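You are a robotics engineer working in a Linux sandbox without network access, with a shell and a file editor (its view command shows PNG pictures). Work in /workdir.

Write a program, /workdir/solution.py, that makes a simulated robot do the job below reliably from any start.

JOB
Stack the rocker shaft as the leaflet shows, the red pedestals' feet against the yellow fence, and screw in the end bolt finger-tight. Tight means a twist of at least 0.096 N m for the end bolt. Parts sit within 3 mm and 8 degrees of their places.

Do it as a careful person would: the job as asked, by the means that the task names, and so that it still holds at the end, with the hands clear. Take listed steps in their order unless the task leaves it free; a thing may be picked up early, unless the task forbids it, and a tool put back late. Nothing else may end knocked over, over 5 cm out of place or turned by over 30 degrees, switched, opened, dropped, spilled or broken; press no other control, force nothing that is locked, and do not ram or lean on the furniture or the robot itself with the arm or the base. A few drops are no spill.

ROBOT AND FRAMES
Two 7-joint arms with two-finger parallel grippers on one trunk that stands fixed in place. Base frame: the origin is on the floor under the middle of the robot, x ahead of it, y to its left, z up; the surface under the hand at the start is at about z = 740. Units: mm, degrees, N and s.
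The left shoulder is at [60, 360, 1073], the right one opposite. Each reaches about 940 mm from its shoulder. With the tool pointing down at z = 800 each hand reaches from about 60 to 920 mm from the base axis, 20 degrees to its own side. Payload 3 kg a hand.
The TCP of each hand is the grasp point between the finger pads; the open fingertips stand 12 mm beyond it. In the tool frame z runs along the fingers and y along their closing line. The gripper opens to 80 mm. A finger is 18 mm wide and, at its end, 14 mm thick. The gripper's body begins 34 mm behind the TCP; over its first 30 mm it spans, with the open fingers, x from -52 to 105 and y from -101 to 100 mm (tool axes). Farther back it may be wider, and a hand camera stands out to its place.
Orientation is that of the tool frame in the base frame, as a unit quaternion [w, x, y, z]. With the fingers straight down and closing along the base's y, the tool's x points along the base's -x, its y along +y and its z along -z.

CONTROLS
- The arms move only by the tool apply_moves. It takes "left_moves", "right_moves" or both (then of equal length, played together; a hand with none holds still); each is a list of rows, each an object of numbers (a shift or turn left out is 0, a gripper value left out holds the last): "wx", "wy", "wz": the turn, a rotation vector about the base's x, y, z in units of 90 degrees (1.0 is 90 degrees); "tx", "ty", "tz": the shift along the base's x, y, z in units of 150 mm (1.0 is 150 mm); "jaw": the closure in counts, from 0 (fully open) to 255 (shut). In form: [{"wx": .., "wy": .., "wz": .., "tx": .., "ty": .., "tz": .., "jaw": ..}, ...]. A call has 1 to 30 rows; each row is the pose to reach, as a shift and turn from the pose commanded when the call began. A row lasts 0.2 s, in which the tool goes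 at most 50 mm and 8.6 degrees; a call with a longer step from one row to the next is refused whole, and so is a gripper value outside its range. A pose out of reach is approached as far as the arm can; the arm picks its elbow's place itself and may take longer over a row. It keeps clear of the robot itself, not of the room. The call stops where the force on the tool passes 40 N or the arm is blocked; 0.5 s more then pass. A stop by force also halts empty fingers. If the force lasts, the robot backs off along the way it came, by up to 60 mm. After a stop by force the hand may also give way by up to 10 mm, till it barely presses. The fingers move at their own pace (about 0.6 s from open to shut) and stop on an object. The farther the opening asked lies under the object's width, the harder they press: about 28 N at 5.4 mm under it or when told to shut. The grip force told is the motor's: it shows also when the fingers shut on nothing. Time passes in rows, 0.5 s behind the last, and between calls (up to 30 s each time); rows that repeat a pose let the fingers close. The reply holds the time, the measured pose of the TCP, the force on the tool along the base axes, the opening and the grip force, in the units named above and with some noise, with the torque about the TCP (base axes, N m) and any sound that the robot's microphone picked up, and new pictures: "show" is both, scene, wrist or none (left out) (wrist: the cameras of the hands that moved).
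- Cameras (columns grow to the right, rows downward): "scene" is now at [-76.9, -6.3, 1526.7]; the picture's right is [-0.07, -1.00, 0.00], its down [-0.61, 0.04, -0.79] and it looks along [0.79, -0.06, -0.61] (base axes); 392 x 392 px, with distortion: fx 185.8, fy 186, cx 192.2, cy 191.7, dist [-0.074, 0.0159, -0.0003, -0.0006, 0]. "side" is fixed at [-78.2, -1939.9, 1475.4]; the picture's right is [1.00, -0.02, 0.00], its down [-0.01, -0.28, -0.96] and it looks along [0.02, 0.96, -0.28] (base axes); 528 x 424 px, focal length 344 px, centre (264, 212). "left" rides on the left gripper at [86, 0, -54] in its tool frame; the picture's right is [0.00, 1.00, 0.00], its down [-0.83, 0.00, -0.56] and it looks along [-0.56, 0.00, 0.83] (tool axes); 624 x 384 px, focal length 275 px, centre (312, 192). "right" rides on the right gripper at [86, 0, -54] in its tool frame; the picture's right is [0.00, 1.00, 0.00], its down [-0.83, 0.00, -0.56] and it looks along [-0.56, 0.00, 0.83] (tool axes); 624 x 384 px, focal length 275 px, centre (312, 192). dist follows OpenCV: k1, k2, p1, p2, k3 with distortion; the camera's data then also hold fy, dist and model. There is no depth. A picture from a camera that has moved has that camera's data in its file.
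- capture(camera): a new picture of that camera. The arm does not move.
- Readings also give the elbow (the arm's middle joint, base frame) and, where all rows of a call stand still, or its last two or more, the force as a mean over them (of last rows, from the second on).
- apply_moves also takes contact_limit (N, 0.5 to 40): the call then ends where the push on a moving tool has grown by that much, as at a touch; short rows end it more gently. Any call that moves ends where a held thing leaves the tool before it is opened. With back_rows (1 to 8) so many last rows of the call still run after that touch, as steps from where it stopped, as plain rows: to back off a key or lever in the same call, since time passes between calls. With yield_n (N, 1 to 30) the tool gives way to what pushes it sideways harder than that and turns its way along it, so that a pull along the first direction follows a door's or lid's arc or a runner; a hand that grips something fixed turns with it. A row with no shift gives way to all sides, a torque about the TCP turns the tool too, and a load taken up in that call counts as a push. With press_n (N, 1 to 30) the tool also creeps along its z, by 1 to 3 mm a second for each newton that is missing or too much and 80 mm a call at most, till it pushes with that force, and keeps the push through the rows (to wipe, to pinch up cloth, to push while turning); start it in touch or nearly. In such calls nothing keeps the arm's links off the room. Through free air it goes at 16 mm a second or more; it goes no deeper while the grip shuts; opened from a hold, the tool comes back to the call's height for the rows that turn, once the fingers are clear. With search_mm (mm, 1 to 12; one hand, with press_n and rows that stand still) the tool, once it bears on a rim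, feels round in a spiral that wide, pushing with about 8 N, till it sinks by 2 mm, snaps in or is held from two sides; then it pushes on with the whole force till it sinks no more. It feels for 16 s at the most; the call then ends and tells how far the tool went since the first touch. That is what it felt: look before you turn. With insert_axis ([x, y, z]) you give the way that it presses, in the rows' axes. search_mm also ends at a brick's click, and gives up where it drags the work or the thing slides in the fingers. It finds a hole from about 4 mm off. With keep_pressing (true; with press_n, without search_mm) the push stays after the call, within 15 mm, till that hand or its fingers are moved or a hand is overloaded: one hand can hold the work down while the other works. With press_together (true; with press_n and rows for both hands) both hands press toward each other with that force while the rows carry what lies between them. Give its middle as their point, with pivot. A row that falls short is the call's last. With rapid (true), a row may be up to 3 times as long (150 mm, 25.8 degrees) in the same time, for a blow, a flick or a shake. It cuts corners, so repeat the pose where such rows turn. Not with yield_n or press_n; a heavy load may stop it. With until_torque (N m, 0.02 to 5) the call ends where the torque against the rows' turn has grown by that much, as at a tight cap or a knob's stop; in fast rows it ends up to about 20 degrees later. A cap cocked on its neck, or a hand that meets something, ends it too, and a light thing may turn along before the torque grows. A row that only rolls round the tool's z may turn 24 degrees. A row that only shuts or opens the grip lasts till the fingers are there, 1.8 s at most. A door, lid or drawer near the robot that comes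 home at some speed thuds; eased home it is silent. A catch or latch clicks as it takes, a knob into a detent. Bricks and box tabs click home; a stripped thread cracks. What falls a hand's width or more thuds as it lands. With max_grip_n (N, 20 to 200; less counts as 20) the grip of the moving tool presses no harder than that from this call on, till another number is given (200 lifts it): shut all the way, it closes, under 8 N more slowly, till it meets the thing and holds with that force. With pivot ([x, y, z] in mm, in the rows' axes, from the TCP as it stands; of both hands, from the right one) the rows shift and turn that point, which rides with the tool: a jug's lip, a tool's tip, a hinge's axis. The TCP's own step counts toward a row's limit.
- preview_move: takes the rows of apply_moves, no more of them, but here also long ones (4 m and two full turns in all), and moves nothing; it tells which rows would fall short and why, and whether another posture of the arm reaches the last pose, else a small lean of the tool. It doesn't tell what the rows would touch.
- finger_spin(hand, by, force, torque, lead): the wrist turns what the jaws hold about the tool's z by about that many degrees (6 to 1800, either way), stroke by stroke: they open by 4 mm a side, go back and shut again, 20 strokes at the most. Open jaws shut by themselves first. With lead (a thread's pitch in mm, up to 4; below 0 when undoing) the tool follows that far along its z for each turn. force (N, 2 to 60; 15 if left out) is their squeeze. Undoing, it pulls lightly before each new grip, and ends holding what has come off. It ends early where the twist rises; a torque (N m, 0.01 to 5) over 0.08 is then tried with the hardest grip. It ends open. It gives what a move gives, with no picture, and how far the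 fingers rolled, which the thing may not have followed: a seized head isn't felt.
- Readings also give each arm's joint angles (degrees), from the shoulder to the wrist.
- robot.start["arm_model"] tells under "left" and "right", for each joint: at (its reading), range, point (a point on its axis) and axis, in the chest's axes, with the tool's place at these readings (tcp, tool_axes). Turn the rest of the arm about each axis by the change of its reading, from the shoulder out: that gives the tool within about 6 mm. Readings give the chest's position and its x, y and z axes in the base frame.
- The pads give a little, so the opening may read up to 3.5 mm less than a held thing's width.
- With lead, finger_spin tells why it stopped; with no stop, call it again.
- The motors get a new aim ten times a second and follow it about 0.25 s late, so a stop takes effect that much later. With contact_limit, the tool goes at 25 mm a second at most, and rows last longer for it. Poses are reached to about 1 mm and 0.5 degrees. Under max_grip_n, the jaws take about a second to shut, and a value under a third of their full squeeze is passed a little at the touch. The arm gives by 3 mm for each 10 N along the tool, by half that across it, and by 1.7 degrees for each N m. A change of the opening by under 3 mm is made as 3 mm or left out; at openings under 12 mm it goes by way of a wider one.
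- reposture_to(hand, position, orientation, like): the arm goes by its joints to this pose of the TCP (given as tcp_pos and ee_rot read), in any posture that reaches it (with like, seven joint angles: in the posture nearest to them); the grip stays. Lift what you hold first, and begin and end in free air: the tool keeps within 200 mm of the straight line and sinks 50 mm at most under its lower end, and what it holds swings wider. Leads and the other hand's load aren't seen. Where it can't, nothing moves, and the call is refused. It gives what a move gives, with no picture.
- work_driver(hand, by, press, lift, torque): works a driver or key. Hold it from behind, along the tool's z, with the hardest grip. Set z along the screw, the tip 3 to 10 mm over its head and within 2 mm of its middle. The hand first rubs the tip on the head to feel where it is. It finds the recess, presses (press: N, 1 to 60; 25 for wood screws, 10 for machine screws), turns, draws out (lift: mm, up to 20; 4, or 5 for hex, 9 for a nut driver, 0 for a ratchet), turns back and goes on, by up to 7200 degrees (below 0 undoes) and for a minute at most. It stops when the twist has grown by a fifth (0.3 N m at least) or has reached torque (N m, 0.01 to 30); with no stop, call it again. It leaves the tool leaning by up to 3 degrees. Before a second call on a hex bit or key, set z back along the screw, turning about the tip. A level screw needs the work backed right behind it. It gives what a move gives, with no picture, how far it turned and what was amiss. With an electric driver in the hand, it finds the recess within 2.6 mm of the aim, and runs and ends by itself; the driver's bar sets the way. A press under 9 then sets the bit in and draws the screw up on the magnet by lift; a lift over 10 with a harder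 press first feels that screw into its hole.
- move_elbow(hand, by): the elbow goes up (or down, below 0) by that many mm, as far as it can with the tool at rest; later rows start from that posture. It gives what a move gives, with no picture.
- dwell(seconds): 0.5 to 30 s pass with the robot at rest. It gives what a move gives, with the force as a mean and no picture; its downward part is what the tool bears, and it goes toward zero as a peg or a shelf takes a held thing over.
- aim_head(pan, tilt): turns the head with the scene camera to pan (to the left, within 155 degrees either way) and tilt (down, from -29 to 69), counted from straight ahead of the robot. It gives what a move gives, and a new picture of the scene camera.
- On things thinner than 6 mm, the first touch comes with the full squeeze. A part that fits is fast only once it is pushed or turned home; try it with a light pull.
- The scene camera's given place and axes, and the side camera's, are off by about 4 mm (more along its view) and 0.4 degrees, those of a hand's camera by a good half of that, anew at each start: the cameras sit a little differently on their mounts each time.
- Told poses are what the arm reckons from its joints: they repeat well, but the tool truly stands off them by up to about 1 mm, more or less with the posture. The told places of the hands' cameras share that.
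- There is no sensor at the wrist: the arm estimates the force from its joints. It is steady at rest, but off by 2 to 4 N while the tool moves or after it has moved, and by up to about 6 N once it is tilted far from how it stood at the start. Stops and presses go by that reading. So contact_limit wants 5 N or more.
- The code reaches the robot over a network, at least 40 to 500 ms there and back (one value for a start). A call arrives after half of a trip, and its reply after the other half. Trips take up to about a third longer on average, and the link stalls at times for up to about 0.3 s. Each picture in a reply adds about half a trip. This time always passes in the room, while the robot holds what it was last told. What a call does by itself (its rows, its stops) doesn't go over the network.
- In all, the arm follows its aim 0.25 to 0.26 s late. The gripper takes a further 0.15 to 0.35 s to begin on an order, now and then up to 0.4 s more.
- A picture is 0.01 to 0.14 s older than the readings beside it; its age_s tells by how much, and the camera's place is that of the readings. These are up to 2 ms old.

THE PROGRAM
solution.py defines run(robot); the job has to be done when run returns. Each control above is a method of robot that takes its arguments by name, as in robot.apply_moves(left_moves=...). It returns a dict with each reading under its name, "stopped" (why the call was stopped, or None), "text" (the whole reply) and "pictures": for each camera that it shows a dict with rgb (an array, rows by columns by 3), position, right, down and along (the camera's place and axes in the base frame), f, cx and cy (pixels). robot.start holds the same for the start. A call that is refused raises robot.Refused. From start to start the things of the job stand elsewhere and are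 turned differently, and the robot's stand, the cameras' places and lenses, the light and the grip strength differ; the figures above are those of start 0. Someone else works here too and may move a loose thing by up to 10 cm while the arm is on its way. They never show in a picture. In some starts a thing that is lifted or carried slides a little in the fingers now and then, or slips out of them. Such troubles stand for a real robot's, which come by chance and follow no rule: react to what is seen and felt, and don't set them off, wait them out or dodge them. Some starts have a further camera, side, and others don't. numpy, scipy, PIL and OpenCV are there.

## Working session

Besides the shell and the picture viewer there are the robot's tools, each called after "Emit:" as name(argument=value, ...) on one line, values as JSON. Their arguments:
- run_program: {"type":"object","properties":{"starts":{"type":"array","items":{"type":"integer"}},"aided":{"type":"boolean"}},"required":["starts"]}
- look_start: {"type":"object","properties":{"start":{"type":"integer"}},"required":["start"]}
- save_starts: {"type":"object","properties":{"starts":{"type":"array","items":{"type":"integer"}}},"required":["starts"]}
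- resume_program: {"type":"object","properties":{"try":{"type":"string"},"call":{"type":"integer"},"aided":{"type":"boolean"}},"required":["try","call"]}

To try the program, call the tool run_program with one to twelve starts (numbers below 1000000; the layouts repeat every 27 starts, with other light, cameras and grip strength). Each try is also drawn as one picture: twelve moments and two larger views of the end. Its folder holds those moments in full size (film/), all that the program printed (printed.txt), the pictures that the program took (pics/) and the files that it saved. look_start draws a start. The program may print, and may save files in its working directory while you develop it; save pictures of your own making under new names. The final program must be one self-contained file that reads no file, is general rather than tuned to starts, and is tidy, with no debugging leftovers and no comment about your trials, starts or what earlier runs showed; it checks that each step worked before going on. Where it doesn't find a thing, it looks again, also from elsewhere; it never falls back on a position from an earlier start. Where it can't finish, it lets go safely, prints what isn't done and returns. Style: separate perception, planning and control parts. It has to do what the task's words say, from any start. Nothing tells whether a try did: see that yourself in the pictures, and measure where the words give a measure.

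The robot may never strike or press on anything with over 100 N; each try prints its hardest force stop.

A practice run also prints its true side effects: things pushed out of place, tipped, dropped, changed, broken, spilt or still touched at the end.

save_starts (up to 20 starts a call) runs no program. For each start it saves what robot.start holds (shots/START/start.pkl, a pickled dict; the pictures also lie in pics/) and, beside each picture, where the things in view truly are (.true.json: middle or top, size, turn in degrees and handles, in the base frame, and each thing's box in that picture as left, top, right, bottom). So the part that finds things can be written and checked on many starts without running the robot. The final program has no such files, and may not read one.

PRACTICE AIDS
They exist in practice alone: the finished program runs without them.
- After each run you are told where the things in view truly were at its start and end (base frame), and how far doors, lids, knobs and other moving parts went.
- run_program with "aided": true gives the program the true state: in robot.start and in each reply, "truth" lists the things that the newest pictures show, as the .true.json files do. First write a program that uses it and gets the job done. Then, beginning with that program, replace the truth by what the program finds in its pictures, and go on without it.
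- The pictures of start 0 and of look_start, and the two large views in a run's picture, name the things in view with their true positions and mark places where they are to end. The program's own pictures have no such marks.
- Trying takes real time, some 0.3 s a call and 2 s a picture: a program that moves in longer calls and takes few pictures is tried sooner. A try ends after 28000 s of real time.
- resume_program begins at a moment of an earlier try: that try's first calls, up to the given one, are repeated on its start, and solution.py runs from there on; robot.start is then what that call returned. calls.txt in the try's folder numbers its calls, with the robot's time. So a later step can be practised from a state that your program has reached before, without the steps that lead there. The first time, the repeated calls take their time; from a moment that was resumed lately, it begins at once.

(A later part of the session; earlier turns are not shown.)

```bash
cd /workdir; cat src/a_base.py src/b_parts.py src/c_view.py
```

```text
"""Stack a rocker shaft as its leaflet shows and screw in the end bolt.

Each part is found with the hand cameras, picked up and threaded onto the top of the shaft.  The hand
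then swings round the part, which the shaft keeps level, until it reaches in from the front, and so
can take the part all the way down to its seat.

Units are mm, degrees and N.  A hand pose is [x, y, z, yaw, pitch, roll]: with no angle the fingers
point down and the camera is on the robot's side; a negative pitch swings the camera upward, and a
roll lifts one finger above the other.
"""
from contextlib import suppress
from copy import copy
from dataclasses import dataclass, replace
from functools import cached_property
from itertools import chain, islice, product

import cv2
import numpy as np
from scipy.optimize import least_squares, minimize
from scipy.spatial import ConvexHull, cKDTree
from scipy.spatial.transform import Rotation

# ======================================================================================================
# Geometry
# ======================================================================================================

HANDS = ("left", "right")
UP = np.array([0.0, 0.0, 1.0])


def rot_x(angle):
    c, s = np.cos(np.radians(angle)), np.sin(np.radians(angle))
    return np.array([[1, 0, 0], [0, c, -s], [0, s, c]])


def rot_y(angle):
    c, s = np.cos(np.radians(angle)), np.sin(np.radians(angle))
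    return np.array([[c, 0, s], [0, 1, 0], [-s, 0, c]])


def rot_z(angle):
    c, s = np.cos(np.radians(angle)), np.sin(np.radians(angle))
    return np.array([[c, -s, 0], [s, c, 0], [0, 0, 1]])


def wrap(angle):
    return (angle + 180) % 360 - 180


def tool_axes(yaw, pitch, roll):
    return rot_z(yaw) @ rot_x(roll) @ rot_y(180 - pitch)


def hand_pose(point, angles, at=(0, 0, 0)):
    """The hand pose that puts the tool-frame point `at` on `point`."""
    return np.r_[np.asarray(point, float) - tool_axes(*angles) @ np.asarray(at, float), angles]


def tool_point(pose, at):
    return pose[:3] + np.asarray(at, float) @ tool_axes(*pose[3:]).T


def unit(vector):
    return np.asarray(vector, float) / np.linalg.norm(vector)


def at_height(pose, z):
    return np.r_[pose[:2], z, pose[3:]]


def moved(pose, shift):
    return np.r_[pose[:3] + shift, pose[3:]]


def between(start, end, step, turn, about=(0, 0, 0)):
    """Poses from `start` (left out) to `end`, the tool-frame point `about` going in a straight line."""
    a, b = tool_point(start, about), tool_point(end, about)
    angles = end[3:] - start[3:]
    count = int(np.ceil(max(np.linalg.norm(b - a) / step, np.abs(angles).sum() / turn, 1)))
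    return [hand_pose(a + (b - a) * k, start[3:] + angles * k, about) for k in np.arange(1, count + 1) / count]


def circle(radius, count=24):
    """A regular polygon whose sides touch the circle."""
    angles = np.arange(count) * 2 * np.pi / count
    return radius / np.cos(np.pi / count) * np.c_[np.cos(angles), np.sin(angles)]


def rectangle(x0, x1, y0, y1):
    return np.array([[x0, y0], [x1, y0], [x1, y1], [x0, y1]], float)


def prism(outline, bottom, top):
    return np.vstack([np.c_[outline, np.full(len(outline), z)] for z in (bottom, top)])


def grid(*axes):
    return np.stack(np.meshgrid(*axes, indexing="ij"), -1).reshape(-1, len(axes)).astype(float)


def span(reach, step):
    return np.arange(-reach, reach + step / 2, step)


def along_outline(outline, z, spacing, closed=True):
    """Points on a level outline, with their tangents."""
    corners = np.c_[np.asarray(outline, float), np.full(len(outline), z)]
    points, tangents = [], []
    for a, b in zip(corners, np.roll(corners, -1, 0) if closed else corners[1:]):
        length = np.linalg.norm(b - a)
        count = max(1, round(length / spacing))
        points.append(a + (np.arange(count)[:, None] + 0.5) / count * (b - a))
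        tangents.append(np.tile((b - a) / length, (count, 1)))
    return np.vstack(points), np.vstack(tangents)


def joined(*pieces):
    return tuple(np.concatenate(column) for column in zip(*pieces))


# ======================================================================================================
# The parts, the stand and the leaflet's order
# ======================================================================================================

TABLE = 740.0
BORE_RADIUS = 7.1


@dataclass(frozen=True, eq=False)
class Kind:
    """A kind of thing.  Its frame has the origin under the bore and is turned as it sits in the stack."""
    name: str
    colour: str
    height: float
    slabs: tuple        # level prisms: outline (anticlockwise), bottom, top
    rods: tuple = ()    # level cylinders: one end, the other, radius
    bore: float = BORE_RADIUS
    round: bool = False
    falls: tuple = ()   # the other ways in which it can lie: tilt, spin
    sure: float = 0.42  # from this score on, a match of its edges leaves no doubt

    @cached_property
    def hulls(self):
        return [ConvexHull(outline).equations for outline, _, _ in self.slabs]

    @cached_property
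    def corners(self):
        rods = [np.add(end, radius * way) for *ends, radius in self.rods for end in ends for way in np.r_[np.eye(3), -np.eye(3)]
                if abs(way @ np.subtract(*ends)) < 1e-6]
        return np.vstack([prism(*slab) for slab in self.slabs] + rods + [[0, 0, 0], [0, 0, self.height]])

    @cached_property
    def cloud(self):
        """Points all over its surface."""
        pieces = [self.corners]
        for hull, (outline, bottom, top) in zip(self.hulls, self.slabs):
            heights = np.linspace(bottom, top, 2 + int((top - bottom) / 12))
            inner = grid(*(np.arange(low, high, 8) for low, high in zip(outline.min(0), outline.max(0))))
            inner = inner[(inner @ hull[:, :2].T + hull[:, 2]).max(1) < 0]
            pieces += [along_outline(outline, z, 4)[0] for z in heights] + [prism(inner, bottom, top)]
        return np.vstack(pieces)

    @cached_property
    def rims(self):
        return [along_outline(outline, top, 2.5) for outline, _, top in self.slabs]


def disc(name, colour, radius, height, chamfer):
    return Kind(name, colour, height, ((circle(radius), chamfer, height - chamfer),), round=True)


ROCKER_TAIL = np.array([[-8.8, -9], [-2.2, -35.8], [3.9, -38.9], [8.6, -33.9], [6.2, -27.6], [9, -9]])
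ROCKER_ARM = np.array([[8.7, 9], [5.2, 20], [-5.2, 20], [-8.7, 9]])
ROCKER_RODS = (((-5.5, 24, 7), (5.5, 24, 7), 4.4), ((6, 24, 7), (14, 24, 7), 2), ((-16, 24, 7), (-11, 24, 7), 2),
               ((-10.5, 24, 7), (-6, 24, 7), 4.8))
PEDESTAL_NOSE = 13 * np.array([[np.cos(angle), np.sin(angle)] for angle in np.radians(np.linspace(104, 256, 11))])

BLACK_ROCKER = Kind("black rocker", "any", 14, ((circle(12.45), 0.8, 13.2), (ROCKER_TAIL, 2.2, 11.8), (ROCKER_ARM, 2.7, 11.3)),
                    ROCKER_RODS, bore=6.8, falls=((180, 180), (90, 180), (90, 0)))
SILVER_ROCKER = replace(BLACK_ROCKER, name="silver rocker")
PEDESTAL = Kind("red pedestal", "red", 18, ((np.r_[PEDESTAL_NOSE, [[23, -19], [30, -19], [30, 19], [23, 19]]], 0, 18),),
                falls=((90, 0), (90, 103.8)), sure=0.62)
BANJO = Kind("brass banjo", "brass", 10, ((circle(13.45), 0.7, 9.3),),
             (((-19, 0, 5), (-14, 0, 5), 4.4), ((-28.5, 0, 5), (-20, 0, 5), 2.8)))
SPRING = replace(disc("blue spring", "blue", 10.3, 20, 1.2), bore=7.4, falls=((90, 0),))
RING = disc("copper ring", "copper", 11.5, 5, 0.7)
WASHER = disc("black washer", "grey", 14, 4, 0.5)
BOLT = Kind("end bolt", "grey", 22, ((circle(12), 10, 12), (circle(8.4, 6)[::-1, ::-1], 12, 21.5)), (((0, 0, 0), (0, 0, 9), 4),),
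            bore=0, falls=((109, 0), (51, 0), (180, 0)), sure=0.39)
RACK = Kind("rack", "wood", 12, ((rectangle(-24, 24, -98, 98), 0, 12),), bore=0)
RACK_TOP = 14.0
PEGS = np.array([[0, y, 24.0] for y in (-75, -25, 25, 75)])  # where the rack carries a part

HALF_STACK = (BLACK_ROCKER, PEDESTAL, SILVER_ROCKER, SPRING, SILVER_ROCKER, PEDESTAL, BLACK_ROCKER)
STACK = (*HALF_STACK, RING, BANJO, RING, *HALF_STACK, WASHER)

# The stand, about the shaft's axis with x toward the fence; heights are above the table.
SHAFT_RADIUS, SHAFT_TOP, COLLAR_TOP, FENCE_TOP, PLATE_TOP = 7.0, 282.0, 34.0, 270.0, 8.0
PLATE = rectangle(-59, 59, -59, 59)
FENCE = rectangle(30.5, 38, -20, 20)
LEAFLET_HEIGHT, LEAFLET_LEAN = 275.0, 0.56  # it leans back by this much for each mm up
SHAFT_END = Kind("shaft", "grey", 0, ((circle(SHAFT_RADIUS), -1.3, -1.2),), (((0, 0, -30), (0, 0, -2), SHAFT_RADIUS),), bore=4.0)
STAND = Kind("stand", "grey", FENCE_TOP, ((PLATE, 0, PLATE_TOP), (FENCE, PLATE_TOP, FENCE_TOP - 1)), bore=0)
# All that the hand must keep clear of on the stand and on the rack.
STAND_BULK = Kind("stand", "grey", SHAFT_TOP, (
    *STAND.slabs, (circle(SHAFT_RADIUS, 8), 0, SHAFT_TOP), (rectangle(-28, 30, -27, 27), 0, 29), (rectangle(38, 59, -4, 4), 0, 70),
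    *((circle(6, 6) + corner, 0, 14) for corner in 0.82 * PLATE)))
RACK_BULK = Kind("rack", "wood", RACK_TOP, ((RACK.slabs[0][0], 0, RACK_TOP), *((circle(8, 8) + peg[:2], 0, 28) for peg in PEGS)))


@dataclass(eq=False)
class Thing:
    kind: Kind
    place: np.ndarray
    yaw: float = 0.0
    tilt: float = 0.0
    spin: float = 0.0

    @property
    def axes(self):
        return rot_z(self.yaw) @ rot_y(self.tilt) @ rot_z(self.spin)

    @property
    def middle(self):
        return self.world(self.kind.height / 2 * UP)

    @property
    def floor(self):
        return round(self.world(self.kind.corners)[:, 2].min())

    @property
    def spot(self):
        return np.r_[self.middle[:2], self.floor]

    @property
    def upright(self):
        return abs(self.tilt) < 25

    def world(self, points):
        return np.asarray(points, float) @ self.axes.T + self.place


def resting(kind, spot, yaw, tilt=0.0, spin=0.0):
    """A thing that lies with its middle over this spot."""
    thing = Thing(kind, np.zeros(3), yaw, tilt, spin) if tilt else Thing(kind, np.zeros(3), wrap(yaw + spin))
    return replace(thing, place=spot - np.r_[thing.middle[:2], thing.world(kind.corners)[:, 2].min()])


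@dataclass
class Scene:
    """What is known of the table."""
    stand: Thing
    shaft_ends: dict             # where each hand finds the middle of the shaft's end
    stack: list                  # what sits on the shaft
    things: list = None          # what lies about
    leaflets: np.ndarray = None  # points along their feet
    spots: np.ndarray = None     # places on the table top, well away from its edges

    @property
    def seat(self):
        return TABLE + COLLAR_TOP + sum(thing.kind.height for thing in self.stack)

# ======================================================================================================
# Perception: pictures and the fitting of edges
# ======================================================================================================

CAMERA_TILT = 34.2
CAMERA_PLACE = np.array([85.3, 0.0, -53.8])
CAMERA_AXES = rot_y(-CAMERA_TILT) @ rot_z(90)

# Corners of a finger in the tool frame, y counted outward from the face of its pad.
FINGER_CORNERS = np.array([[8.39, 9.35, 10.61], [8.5, 9.41, -4.97], [8.8, 8.04, -5.01], [-8.5, 7.86, -5.1],
                           [-8.78, 0.13, -4.64], [6.98, -0.18, 11.52], [8.44, 14.38, 10.54],
                           [8.38, 14.48, -2.82], [9.98, 25.52, -21.84]])
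FINGER_EDGES = ((0, 1), (2, 3), (3, 4), (5, 0), (7, 6), (8, 7))
# Boxes that hold one finger, as (x, y, z) ranges in the same measure.
FINGER_BOXES = (((-9, 9), (0, 14.5), (-5, 12)), ((-10, 10), (7.5, 21), (-14, -3)), ((-11, 11), (7.5, 26.5), (-34, -14)))


def ramp(value, low, high):
    return np.clip((value - low) / (high - low), 0, 1)


class View:
    """A picture of a hand camera, with the place of its hand and the colour classes of its pixels."""

    def __init__(self, reply, hand, mount_error):
        picture = reply["pictures"][hand]
        told = np.stack([picture["right"], picture["down"], picture["along"]], 1)
        self.axes = Rotation.from_matrix(told @ CAMERA_AXES.T).as_matrix()
        self.tcp = np.array(reply[hand + "_tcp_pos"], float)
        self.opening = reply[hand + "_grip_width"]
        self.focal = picture["f"]
        self.centre = np.array([picture["cx"], picture["cy"]]) - 0.5
        self.mount_error = mount_error
        self.rgb = np.asarray(picture["rgb"], np.float32)
        self.size = np.array(self.rgb.shape[1::-1])
        red, green, blue = np.log(cv2.GaussianBlur(self.rgb, (0, 0), 0.8) + 6).transpose(2, 0, 1)
        purple, warm = (red + blue) / 2 - green, (red - blue) / 2
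        table = (purple < -0.08) & (np.abs(warm + 0.04) < 0.2)
        table |= not table.any()
        self.purple, self.warm = purple - np.median(purple[table]), warm - np.median(warm[table])
        self.light = green - np.median(green[table])

    def colour(self, name):
        """How far each pixel, from 0 to 1, has this colour; measured against the green of the table."""
        purple, warm = self.purple, self.warm
        if name == "red":
            return ramp(purple, 0.18, 0.32)
        if name == "blue":
            return ramp(warm, -0.12, -0.3)
        if name == "yellow":
            return ramp(warm, 0.16, 0.32) * ramp(purple, 0.1, 0.03)
        if name == "brass":
            return ramp(warm, 0.14, 0.28) * ramp(purple, 0.26, 0.18)
        if name == "copper":
            return ramp(warm, 0.25, 0.4) * ramp(purple, 0.15, 0.23)
        if name == "wood":
            return ramp(warm, 0.16, 0.28) * ramp(purple, 0.0, 0.06) * ramp(purple, 0.35, 0.25)
        if name == "grey":
            return ramp(purple, 0.04, 0.1) * ramp(np.abs(warm - 0.04), 0.26, 0.16)
        return np.maximum(ramp(purple, 0.04, 0.1), ramp(np.abs(warm), 0.14, 0.28))

    @cached_property
    def clear(self):
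        """The pixels that no finger covers."""
        return self.finger_mask() == 0

    @cached_property
    def contrast(self):
        """Channels in which a step tells an edge: lightness, and with more weight the hue."""
        return np.dstack([self.light, 2.5 * self.purple, 1.5 * self.warm]).astype(np.float32)

    @cached_property
    def grain(self):
        """For each pixel the direction across its edge, as cosine and sine of twice the angle; 0 if it is plain."""
        smooth = cv2.GaussianBlur(self.contrast, (0, 0), 0.7)
        across, down = (cv2.Sobel(smooth, -1, *order) / 8 for order in ((1, 0), (0, 1)))
        parts = (across * across - down * down).sum(2), (2 * across * down).sum(2)
        strength = np.hypot(*parts)
        return [part * self.clear / (strength + 0.04 * np.sqrt(strength) + 0.001) for part in parts]

    def as_from(self, pose):
        """This picture as if the hand had taken it at another pose, which is all one to what it holds."""
        view = copy(self)
        view.tcp, view.axes = pose[:3], tool_axes(*pose[3:])
        return view

    @property
    def eye(self):
        return self.tcp + self.axes @ (CAMERA_PLACE + CAMERA_AXES @ self.mount_error[:3])

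    def project_tool(self, points, error=None):
        error = self.mount_error if error is None else error
        axes = CAMERA_AXES @ Rotation.from_rotvec(error[3:], degrees=True).as_matrix()
        local = (points - CAMERA_PLACE - CAMERA_AXES @ error[:3]) @ axes
        return self.centre + self.focal * local[..., :2] / np.maximum(local[..., 2:], 1)

    def project(self, points):
        return self.project_tool((points - self.tcp) @ self.axes)

    def blank(self):
        return np.zeros(self.rgb.shape[:2], np.uint8)

    def fill(self, mask, pixels, value=1):
        hull = cv2.convexHull(np.round(np.clip(pixels, -3000, 3000) * 8).astype(np.int32))
        cv2.fillConvexPoly(mask, hull, value, shift=3)

    def finger_mask(self, grow=1.0):
        mask = self.blank()
        for side, box in product((-1, 1), FINGER_BOXES):
            corners = grid(*(np.array(box) + [-grow, grow])) + [0, self.opening / 2, 0]
            self.fill(mask, self.project_tool(corners * [1, side, 1]))
        return mask

    def lookup(self, image, pixels):
        """The image's values at these pixels; zero outside it."""
        cols, rows = np.moveaxis(np.round(pixels).astype(int), -1, 0)
        inside = (cols >= 0) & (cols < self.size[0]) & (rows >= 0) & (rows < self.size[1])
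        return image[rows * inside, cols * inside] * inside


def normals_of(pixels, ahead):
    tangent = ahead - pixels
    tangent /= np.linalg.norm(tangent, axis=-1, keepdims=True) + 1e-9
    return np.stack([-tangent[..., 1], tangent[..., 0]], -1)


def find_edges(image, pixels, normals, reach):
    """The offset along each normal of the strongest step near it, and the height of that step.

    In an image of one channel only steps that rise along the normal count."""
    offsets = span(reach + 1, 0.25)
    sideways = normals[:, ::-1] * [1, -1]
    spots = pixels[:, None] + offsets[:, None] * normals[:, None]
    profile = np.mean([cv2.remap(image, (spots + k * sideways[:, None]).astype(np.float32), None, cv2.INTER_CUBIC,
                                 borderMode=cv2.BORDER_REPLICATE) for k in (-1, 0, 1)], 0)
    steps = profile[:, 8:] - profile[:, :-8]
    steps = np.linalg.norm(steps, axis=2) if steps.ndim == 3 else steps
    offsets = offsets[4:-4]
    best = np.argmax(steps * (1 - 0.4 * (offsets / reach) ** 2), 1)
    rows = np.arange(len(pixels))
    for _ in range(3):
        best = np.clip(best, 1, len(offsets) - 2)
        best += np.argmax([steps[rows, best + k] for k in (-1, 0, 1)], 0) - 1
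    peak = (best > 0) & (best < len(offsets) - 1)
    best = np.clip(best, 1, len(offsets) - 2)
    before, top, after = (steps[rows, best + k] for k in (-1, 0, 1))
    fine = np.clip(0.5 * (before - after) / np.minimum(before - 2 * top + after, -1e-6), -1, 1)
    return offsets[best] + 0.25 * fine, top * peak


def fit_edges(images, model, guess, spread, reaches, least_step, noise=0.3, usable=None):
    """Fit the parameters of `model`, which gives for each image its edge pixels and pixels just ahead of them.

    `spread` tells how far each parameter may stray from the guess.  Returns the parameters and the
    share of the edge points that were found where the model has them."""
    guess = np.array(guess, float)
    params = guess
    for reach in reaches:
        found = []
        for k, (image, (pixels, ahead)) in enumerate(zip(images, model(params))):
            normals = normals_of(pixels, ahead)
            offset, height = find_edges(image, pixels, normals, reach)
            seen = np.all((pixels > 2) & (pixels < np.array(image.shape[1::-1]) - 3), 1)
            if usable is not None:
                seen &= usable(k, pixels)
            found.append((pixels + offset[:, None] * normals, normals, seen & (height > least_step), seen))

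        def misses(x):
            return np.concatenate([((pixels - spots) * normals).sum(1)[good]
                                   for (pixels, _), (spots, normals, good, _) in zip(model(x), found)])

        def residuals(x):
            miss = misses(x) / (noise * max(1, reach / 2))
            return np.r_[np.sign(miss) * np.sqrt(2 * np.log1p(miss * miss / 2)), (x - guess) / spread]

        params = least_squares(residuals, params, x_scale=spread, diff_step=None, max_nfev=12).x
    return params, np.sum(np.abs(misses(params)) < 0.8) / max(1, sum(seen.sum() for *_, seen in found))


def finger_edges(opening):
    """Points on the edges of both fingers and points just ahead, the brighter side to their right."""
    shares = np.linspace(0.15, 0.85, 8)[:, None]
    points, ahead = [], []
    for side, (a, b) in product((-1, 1), FINGER_EDGES):
        a, b = ((FINGER_CORNERS[k] + [0, opening / 2, 0]) * [1, side, 1] for k in (a, b))
        points.append(a + shares * (b - a))
        ahead.append(points[-1] - side * 0.01 * (b - a))
    return np.vstack(points), np.vstack(ahead)


def calibrate_mount(views):
    """How a camera truly sits on its hand (shift and turn in its own axes), from where it sees the fingers."""
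    images = [np.ascontiguousarray(view.rgb[..., 1]) for view in views]
    edges = [finger_edges(view.opening) for view in views]

    def model(error):
        return [tuple(view.project_tool(p, error) for p in pair) for view, pair in zip(views, edges)]

    slopes = [[cv2.Sobel(cv2.GaussianBlur(image, (0, 0), 1.5), -1, *order) for order in ((1, 0), (0, 1))]
              for image in images]
    shifts = grid(span(24, 1), span(24, 1))
    trials = []
    for depth in span(14, 1):
        score = 0
        for view, (across, down), (pixels, ahead) in zip(views, slopes, model(np.array([0, 0, depth, 0, 0, 0]))):
            normals, spots = normals_of(pixels, ahead), pixels + shifts[:, None]
            rise = view.lookup(across, spots) * normals[:, 0] + view.lookup(down, spots) * normals[:, 1]
            score = score + np.tanh(rise / 80).sum(1)
        trials.append((score.max(), *(-shifts[score.argmax()] * (90 - depth) / views[0].focal), depth, 0, 0, 0))
    return fit_edges(images, model, max(trials)[1:], np.array([3, 3, 6, 0.1, 0.1, 0.1]), (3, 3, 1.5, 1.5), 8, 0.15)
```

```bash
cd /workdir; cat src/d_fit.py src/e_look.py src/f_reach.py src/h_arm.py
```

```text
# ======================================================================================================
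# Perception: the exact pose of one thing
# ======================================================================================================


def hidden(kind, points, eye):
    """Which points the thing itself covers, all in the thing's frame."""
    rays = (eye - points) / np.linalg.norm(eye - points, axis=1, keepdims=True)
    spots = points[:, None] + np.array([0.3, 1.5, 3, 5, 8, 12, 17])[:, None] * rays[:, None]
    covered = np.zeros(spots.shape[:2], bool)
    for hull, (_, bottom, top) in zip(kind.hulls, kind.slabs):
        inside = (spots[..., :2] @ hull[:, :2].T + hull[:, 2]).max(-1) < -0.3
        covered |= inside & (spots[..., 2] > bottom - 0.01) & (spots[..., 2] < top + 0.01)
    above = points[:, 2:] > kind.slabs[0][2] - 0.01
    return (covered & ~above).any(1)


def visible_edges(thing, eye):
    """Points on the edges that a camera at `eye` sees of the thing, and their tangents, in the thing's frame."""
    eye = (eye - thing.place) @ thing.axes
    kind, pieces = thing.kind, []
    for (points, tangents), (outline, bottom, top) in zip(kind.rims, kind.slabs):
        facing = np.cross(eye - points, tangents)[:, 2] > 0
        for z, open_to_eye in ((top, eye[2] > top), (bottom, eye[2] < bottom)):
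            shown = facing | open_to_eye
            pieces.append((points[shown] + (z - top) * UP, tangents[shown]))
        sides = np.roll(outline, -1, 0) - outline
        facing = (eye[0] - outline[:, 0]) * sides[:, 1] > (eye[1] - outline[:, 1]) * sides[:, 0]
        for corner in outline[facing != np.roll(facing, 1)]:
            if (top - bottom) * np.linalg.norm(eye[:2] - corner) > 3 * abs(eye[2]):
                heights = np.arange(bottom + 1.5, top - 1, max(2.5, (top - bottom) / 30))
                pieces.append((np.r_[corner, 0] + heights[:, None] * UP, np.tile(UP, (len(heights), 1))))
    if kind.bore:
        pieces.append(along_outline(circle(kind.bore), kind.slabs[0][2], 2.5))
    for start, end, radius in kind.rods:
        start, axis = np.array(start, float), np.subtract(end, start)
        across = np.cross(axis, eye - start)
        shares = np.linspace(0.15, 0.85, max(3, int(np.linalg.norm(axis) / 2)))[:, None]
        for side in (-radius, radius):
            pieces.append((start + shares * axis + side * across / np.linalg.norm(across),
                           np.tile(axis / np.linalg.norm(axis), (len(shares), 1))))
    points, tangents = joined(*pieces)
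    shown = ~hidden(kind, points, eye)
    return points[shown], tangents[shown]


def match_thing(views, guess, shifts, yaws=(0,), tilts=(0,)):
    """Of these changes to the guessed pose, the one whose edges lie best on those of the pictures."""
    best = (-np.inf, guess)
    for yaw, tilt in product(yaws, tilts):
        thing, score = replace(guess, yaw=guess.yaw + yaw, tilt=guess.tilt + tilt), 0
        for view in views:
            points, tangents = visible_edges(thing, view.eye)
            normals = normals_of(*(view.project(thing.world(p)) for p in (points, points + 0.1 * tangents)))
            pixels = view.project(thing.world(points) + shifts[:, None])
            doubled = np.c_[normals[:, 0] ** 2 - normals[:, 1] ** 2, 2 * normals[:, 0] * normals[:, 1]]
            score = score + sum(view.lookup(image, pixels) * share for image, share in zip(view.grain, doubled.T)).mean(1)
        if score.max() > best[0]:
            best = (score.max(), replace(thing, place=thing.place + shifts[score.argmax()]))
    return best[1], best[0] / len(views)


def fit_thing(views, guess, spread):
    """Fine pose of a thing; `spread` tells how far x, y, z, yaw and tilt may stray.  Also the share of edges found."""
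    edges = [visible_edges(guess, view.eye) for view in views]

    def posed(change):
        return replace(guess, place=guess.place + change[:3], yaw=guess.yaw + change[3], tilt=guess.tilt + change[4])

    def model(change):
        thing = posed(change)
        return [(view.project(thing.world(points)), view.project(thing.world(points + 0.1 * tangents)))
                for view, (points, tangents) in zip(views, edges)]

    change, share = fit_edges([view.contrast for view in views], model, np.zeros(5), np.array(spread, float),
                              (3, 1.5, 1.5), 0.08, usable=lambda k, pixels: views[k].lookup(views[k].clear, pixels))
    return posed(change), share


# ======================================================================================================
# Perception: close looks at a part on the table, in the hand and on the shaft
# ======================================================================================================

SEEN = 0.3  # under this score, close views don't show a thing


def table_spots(surroundings):
    """Places on the table top, well away from its edges."""
    cells = np.argwhere(~grown(surroundings, 75)[::10, ::10]) * 10
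    return np.c_[MAP_CORNER + MAP_CELL * cells, np.full(len(cells), TABLE)]


def on_table(views, thing):
    """The exact pose of a thing that should lie about there; None if it doesn't."""
    kind = thing.kind
    trials = [confirm(views, thing)]
    if trials[0][1] < kind.sure + 0.1 or not thing.upright or kind is BOLT:
        trials.append(any_pose(views, kind, thing.spot))
    elif kind.slabs is BLACK_ROCKER.slabs:  # upside down it looks much the same
        trials.append(confirm(views, resting(kind, trials[0][0].spot, trials[0][0].yaw + 180, *kind.falls[0])))
    found, score = max(trials, key=lambda trial: trial[1])
    if kind is BOLT and found.upright:
        found.yaw = thing.yaw + wrap(6 * (found.yaw - thing.yaw)) / 6
    return replace(fit_thing(views, found, (2, 2, 0.01, 4, 0.01))[0], tilt=found.tilt) if score > SEEN else None


def in_hand(gripped, view, expected):
    """The pose of a held part, by how its edges have moved since the picture of the grip; None if they aren't found."""
    points, tangents = visible_edges(expected, gripped.eye)
    normals = normals_of(*(gripped.project(expected.world(p)) for p in (points, points + 0.1 * tangents)))
    band, doubled = span(4, 1)[:, None, None] * normals, (normals[:, 0] ** 2 - normals[:, 1] ** 2, 2 * normals.prod(1))
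    centre = expected.middle

    def posed(change):
        thing = replace(expected, yaw=expected.yaw + change[3], tilt=expected.tilt + change[4])
        return replace(thing, place=thing.place + centre - thing.middle + change[:3])

    def profiles(picture, change):
        pixels = (picture.project(posed(change).world(points)) + band).astype(np.float32)
        strength = sum(cv2.remap(image.astype(np.float32), pixels, None, cv2.INTER_LINEAR) * share
                       for image, share in zip(picture.grain, doubled))
        return unit((strength - strength.mean(0)).ravel())

    def cost(change):
        return 0.02 * np.log1p(np.sum((change / [1, 0.7, 2, 4, 5]) ** 2)) - before @ profiles(view, change)

    before = profiles(gripped, np.zeros(5))
    rough = min(grid([-2, 0, 2], [0], np.arange(-8, 3), span(6, 6), span(20, 4)), key=cost)
    simplex = rough + np.r_[np.zeros((1, 5)), np.diag([0.6, 0.4, 0.6, 2, 2])]
    best = minimize(cost, rough, method="Nelder-Mead", options=dict(initial_simplex=simplex, xatol=0.05, fatol=0.001))
    return posed(best.x) if -best.fun > SEEN else None


def on_shaft(view, target):
    """The height and turn of the part that went onto the shaft last; None if it isn't seen."""
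    yaws = [0] if target.kind.round else span(45, 3)
    found, score = match_thing([view], target, grid(span(1, 1), span(1, 1), np.arange(-2, 12)), yaws)
    return fit_thing([view], found, (0.7, 0.7, 2, 4, 0.01))[0] if score > SEEN else None

# ======================================================================================================
# Planning: what an arm reaches and what it would touch
# ======================================================================================================

SIDE = {"left": 1, "right": -1}
# Boxes in the right tool's frame that hold the gripper's body, its plug, its camera with the bracket, and
# the handle on the wrist.  The left hand is its mirror image.
BODY_BOXES = np.array([((-22, 22), (-102, 102), (-108, -34)), ((-52, -22), (-17, 17), (-78, -38)),
                       ((77, 106), (-14, 14), (-76, -44)), ((22, 85), (-8, 8), (-108, -66)),
                       ((-38, 38), (-90, 0), (-146, -106))], float)
FINGER_GAP, BODY_GAP, ARM_GAP = 1.2, 4.0, 6.0  # what each should keep from anything
WRIST_HEIGHT, WRIST_OFFSET, ARM_LENGTH = 212.0, 88.0, 716.0
OTHER_ARM = 340.0  # from the middle plane to an arm that is parked
AMPLE = 30.0       # more room than this isn't counted


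class ArmModel:
    """The kinematics of one arm.  Like the robot, it follows a path with the least change of its joints."""

    def __init__(self, start, hand):
        model, chest = start["arm_model"][hand], np.array(start["chest axes"], float).T
        origin = np.array(start["chest position"], float)
        self.hand, self.zero, self.limits = hand, np.array(model["at"]), np.array(model["range"]) + [4, -4]
        self.limits[3, 0] = 34  # the elbow stays bent
        self.points, self.tcp = (np.array(model[name]) @ chest.T + origin for name in ("point", "tcp"))
        self.shoulder = self.points[1]
        self.lines = np.array([unit(chest @ axis) for axis in model["axis"]])
        self.axes = Rotation.from_matrix(chest @ np.array(model["tool_axes"]).T).as_matrix()
        self.inward = -SIDE[hand] * np.sign(self.lines[5, 1])
        self.forward = np.sign(self.lines[4] @ (self.points[5] - self.points[3]))

    def frames(self, joints):
        turns = Rotation.from_rotvec(self.lines * (joints - self.zero)[:, None], degrees=True).as_matrix()
        turn, shift, points, lines = np.eye(3), np.zeros(3), [], []
        for point, line, own in zip(self.points, self.lines, turns):
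            points.append(turn @ point + shift)
            lines.append(turn @ line)
            turn = turn @ own
            shift = points[-1] - turn @ point
        return turn @ self.tcp + shift, turn @ self.axes, np.array(points), np.array(lines)

    def follow(self, joints, pose):
        """The joints with which it arrives at a nearby pose, and spheres that hold the arm there; None if it can't."""
        goal, free = tool_axes(*pose[3:]), np.ones(7)
        for _ in range(14):
            tcp, axes, points, lines = self.frames(joints)
            turn = goal @ axes.T
            miss = np.r_[(pose[:3] - tcp) / 300, (turn - turn.T)[[2, 0, 1], [1, 2, 0]] / 2]
            if np.abs(miss).max() < 0.004:
                return joints, self.spheres(pose, points[5], -self.forward * lines[4], self.inward * lines[5])
            slopes = np.vstack([np.cross(lines, tcp - points).T / 300, lines.T]) * free
            change = slopes.T @ np.linalg.solve(slopes @ slopes.T + 0.0005 * np.eye(6), miss)
            joints = np.clip(joints + np.degrees(change) / max(1, np.abs(change).max() / 0.4), *self.limits.T)
            free[4] = joints[4] not in self.limits[4]  # the elbow makes up for a forearm that is at its stop
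        return None

    def stretched(self, pose):
        """How much reach it has to spare at a far pose, and spheres that roughly hold the arm there."""
        along = tool_axes(*pose[3:])[:, 2]
        top = pose[:3] - WRIST_HEIGHT * along
        across = unit(np.cross(along, self.shoulder - top))
        wrist = top + WRIST_OFFSET * np.cross(across, along)
        spheres = self.spheres(pose, wrist, unit(self.shoulder - wrist), -SIDE[self.hand] * across)
        return ARM_LENGTH - np.linalg.norm(self.shoulder - wrist), spheres

    @staticmethod
    def spheres(pose, wrist, back, inward):
        forearm = np.array([(0, 0), (0, 45), (0, 78), (70, 85), (140, 70), (210, 15), (280, 0), (384, 0)]) @ [back, inward]
        flange = tool_point(pose, np.outer([125, 165, 205, 245], -UP))
        return np.vstack([wrist + forearm, flange]), np.array([55, 56, 52, 42, 44, 62, 60, 110, 47, 46, 46, 48])


def mirrored(boxes):
    return np.stack([boxes[:, 0], -boxes[:, 1, ::-1], boxes[:, 2]], 1)


def hand_boxes(hand, opening):
    """Boxes that hold the fingers (the first six) and the rest of the hand, and the gap that each should keep."""
    finger = np.array(FINGER_BOXES, float) + [[0], [opening / 2], [0]]
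    boxes = np.vstack([finger, mirrored(finger), BODY_BOXES if hand == "right" else mirrored(BODY_BOXES)])
    return boxes, np.r_[[FINGER_GAP] * 6, [BODY_GAP] * len(BODY_BOXES)]


def hand_depths(hand, pose, opening):
    """How far each box of the hand, with its gap, reaches below the TCP."""
    boxes, gaps = hand_boxes(hand, opening)
    return (boxes * -tool_axes(*pose[3:])[2][:, None]).max(2).sum(1) + gaps


def bulk(thing):
    return thing.world({RACK: RACK_BULK, STAND: STAND_BULK}.get(thing.kind, thing.kind).cloud)


def leaflet_bulk(feet):
    """Points on the faces of the leaflets, and some way behind them."""
    rises = np.outer(np.arange(0, LEAFLET_HEIGHT + 1, 11), [LEAFLET_LEAN, 0, 1])
    faces = np.c_[feet[::2], np.full(len(feet[::2]), TABLE)][:, None] + rises
    return np.vstack([faces.reshape(-1, 3), *(faces[::2, ::2].reshape(-1, 3) + [depth, 0, 0] for depth in (20, 40, 60))])


class Obstacles:
    """The table and some of what stands on it, as points.  Room is what is left beyond the gaps to be kept."""

    def __init__(self, clouds):
        self.points = np.vstack(clouds)
        self.tree = cKDTree(self.points)

    def hand_room(self, hand, pose, opening):
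        axes = tool_axes(*pose[3:])
        boxes, gaps = hand_boxes(hand, opening)
        near = (self.points[self.tree.query_ball_point(pose[:3] - 70 * axes[:, 2], 145)] - pose[:3]) @ axes
        beyond = np.abs(near[:, None] - boxes.mean(2)) - np.ptp(boxes, axis=2) / 2
        distances = np.linalg.norm(np.maximum(beyond, 0), axis=2) + np.minimum(beyond.max(2), 0)
        return min((distances - gaps).min(initial=AMPLE), pose[2] - hand_depths(hand, pose, opening).max() - TABLE)

    def arm_room(self, hand, centres, radii):
        distances = np.min([self.tree.query(centres)[0], centres[:, 2] - TABLE, SIDE[hand] * centres[:, 1] + OTHER_ARM], 0)
        return (distances - radii).min() - ARM_GAP

    def distance(self, points):
        return self.tree.query(points)[0].min()

    def trace(self, model, joints, stops, opening, load=None, least=-0.01, about=(0, 0, 0)):
        """The joints at the end of a way through these poses and the least room on it; None if that is under `least`.

        `load` holds points of a carried thing in the tool frame."""
        room = AMPLE
        for start, end in zip(stops, stops[1:]):
            for pose in between(start, end, 25, 15, about):
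                reached = model.follow(joints, pose)
                if reached is None:
                    return None
                joints, spheres = reached
                room = min(room, self.arm_room(model.hand, *spheres), self.hand_room(model.hand, pose, opening))
                if load is not None:
                    room = min(room, self.distance(tool_point(pose, load)) - BODY_GAP)
                if room < least:
                    return None
        return joints, room

# ======================================================================================================
# Control: one arm
# ======================================================================================================

FREE_STEP, CARRY_STEP, TURN_STEP = 45.0, 30.0, 8.0  # per row of a call


class Arm:
    """Moves one hand through poses and keeps track of its readings."""

    def __init__(self, robot, hand):
        self.robot, self.hand = robot, hand
        self.reply = robot.start
        self.mount_error = np.zeros(6)
        self.pose = np.zeros(6)
        self.take_measured_pose()

    def reading(self, name):
        return np.array(self.reply[f"{self.hand}_{name}"], float)

    @property
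    def opening(self):
        return float(self.reading("grip_width"))

    @property
    def joints(self):
        return self.reading("joint angles")

    def measured(self):
        axes = Rotation.from_quat(np.roll(self.reading("ee_rot"), -1)).as_matrix()
        yaw = self.pose[3] + wrap(np.degrees(np.arctan2(-axes[0, 1], axes[1, 1])) - self.pose[3])
        pitch, roll = np.degrees([np.arctan2(-axes[2, 0], -axes[2, 2]), np.arcsin(axes[2, 1])])
        return np.r_[self.reading("tcp_pos"), yaw, pitch, roll], axes

    def take_measured_pose(self):
        self.pose, self.axes = self.measured()

    def play(self, poses, opening=None, look=False, **options):
        """Run one row for each pose.  Tells whether the hand got to the end."""
        for first in range(0, len(poses), 30):
            chunk, rows = poses[first:first + 30], []
            for pose in chunk:
                turn = Rotation.from_matrix(tool_axes(*pose[3:]) @ self.axes.T).as_rotvec(degrees=True)
                values = np.r_[(pose[:3] - self.pose[:3]) / 150, turn / 90]
                rows.append(dict(zip(("tx", "ty", "tz", "wx", "wy", "wz"), map(float, values))))
                if opening is not None:
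                    rows[-1]["jaw"] = float(np.clip(255 * (1 - opening / 80), 0, 255))
            show = "wrist" if look and first + 30 >= len(poses) else "none"
            self.reply = self.robot.apply_moves(**{self.hand + "_moves": rows}, show=show, **options)
            began = self.pose
            self.pose, self.axes = chunk[-1].copy(), tool_axes(*chunk[-1][3:])
            miss = self.measured()[0] - self.pose
            if self.reply["stopped"] or np.linalg.norm(miss[:3]) > 7 or np.abs(miss[3:]).max() > 4:
                place = self.reading("tcp_pos")
                self.pose = min([began, *chunk], key=lambda pose: np.linalg.norm(pose[:3] - place))
                self.take_measured_pose()
                return False
        return True

    def move(self, *stops, step=FREE_STEP, turn=TURN_STEP, about=(0, 0, 0), rest=0, **options):
        poses = [self.pose]
        for stop in stops:
            poses += between(poses[-1], stop, step, turn, about)
        return self.play(poses[1:] + poses[-1:] * rest, **options)

    def settle(self, pose, **options):
        """In free air, take out what is left between the measured pose and this one."""
        self.take_measured_pose()
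        return self.move(pose, rest=1, **options)

    def set_opening(self, opening, look=False):
        self.play([self.pose], opening, look)
        return self.opening

    def reposture(self, joints):
        """Take the posture that is nearest to these joints, if the robot finds a way to."""
        orientation = np.roll(Rotation.from_matrix(self.axes).as_quat(), 1)
        with suppress(self.robot.Refused):
            self.reply = self.robot.reposture_to(hand=self.hand, position=self.pose[:3].tolist(),
                                                 orientation=orientation.tolist(), like=joints.tolist())
            self.take_measured_pose()

    def spin(self, angle, torque, lead):
        """Screw in what is between the fingers.  Tells why that stopped early, if it did."""
        self.reply = self.robot.finger_spin(hand=self.hand, by=angle, force=15, torque=torque, lead=lead)
        self.take_measured_pose()
        return self.reply["stopped"]

    def view(self):
        """The picture of the last reply, or else a new one."""
        if self.hand not in (self.reply.get("pictures") or {}):
            self.play([self.pose], look=True)
        return View(self.reply, self.hand, self.mount_error)
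```

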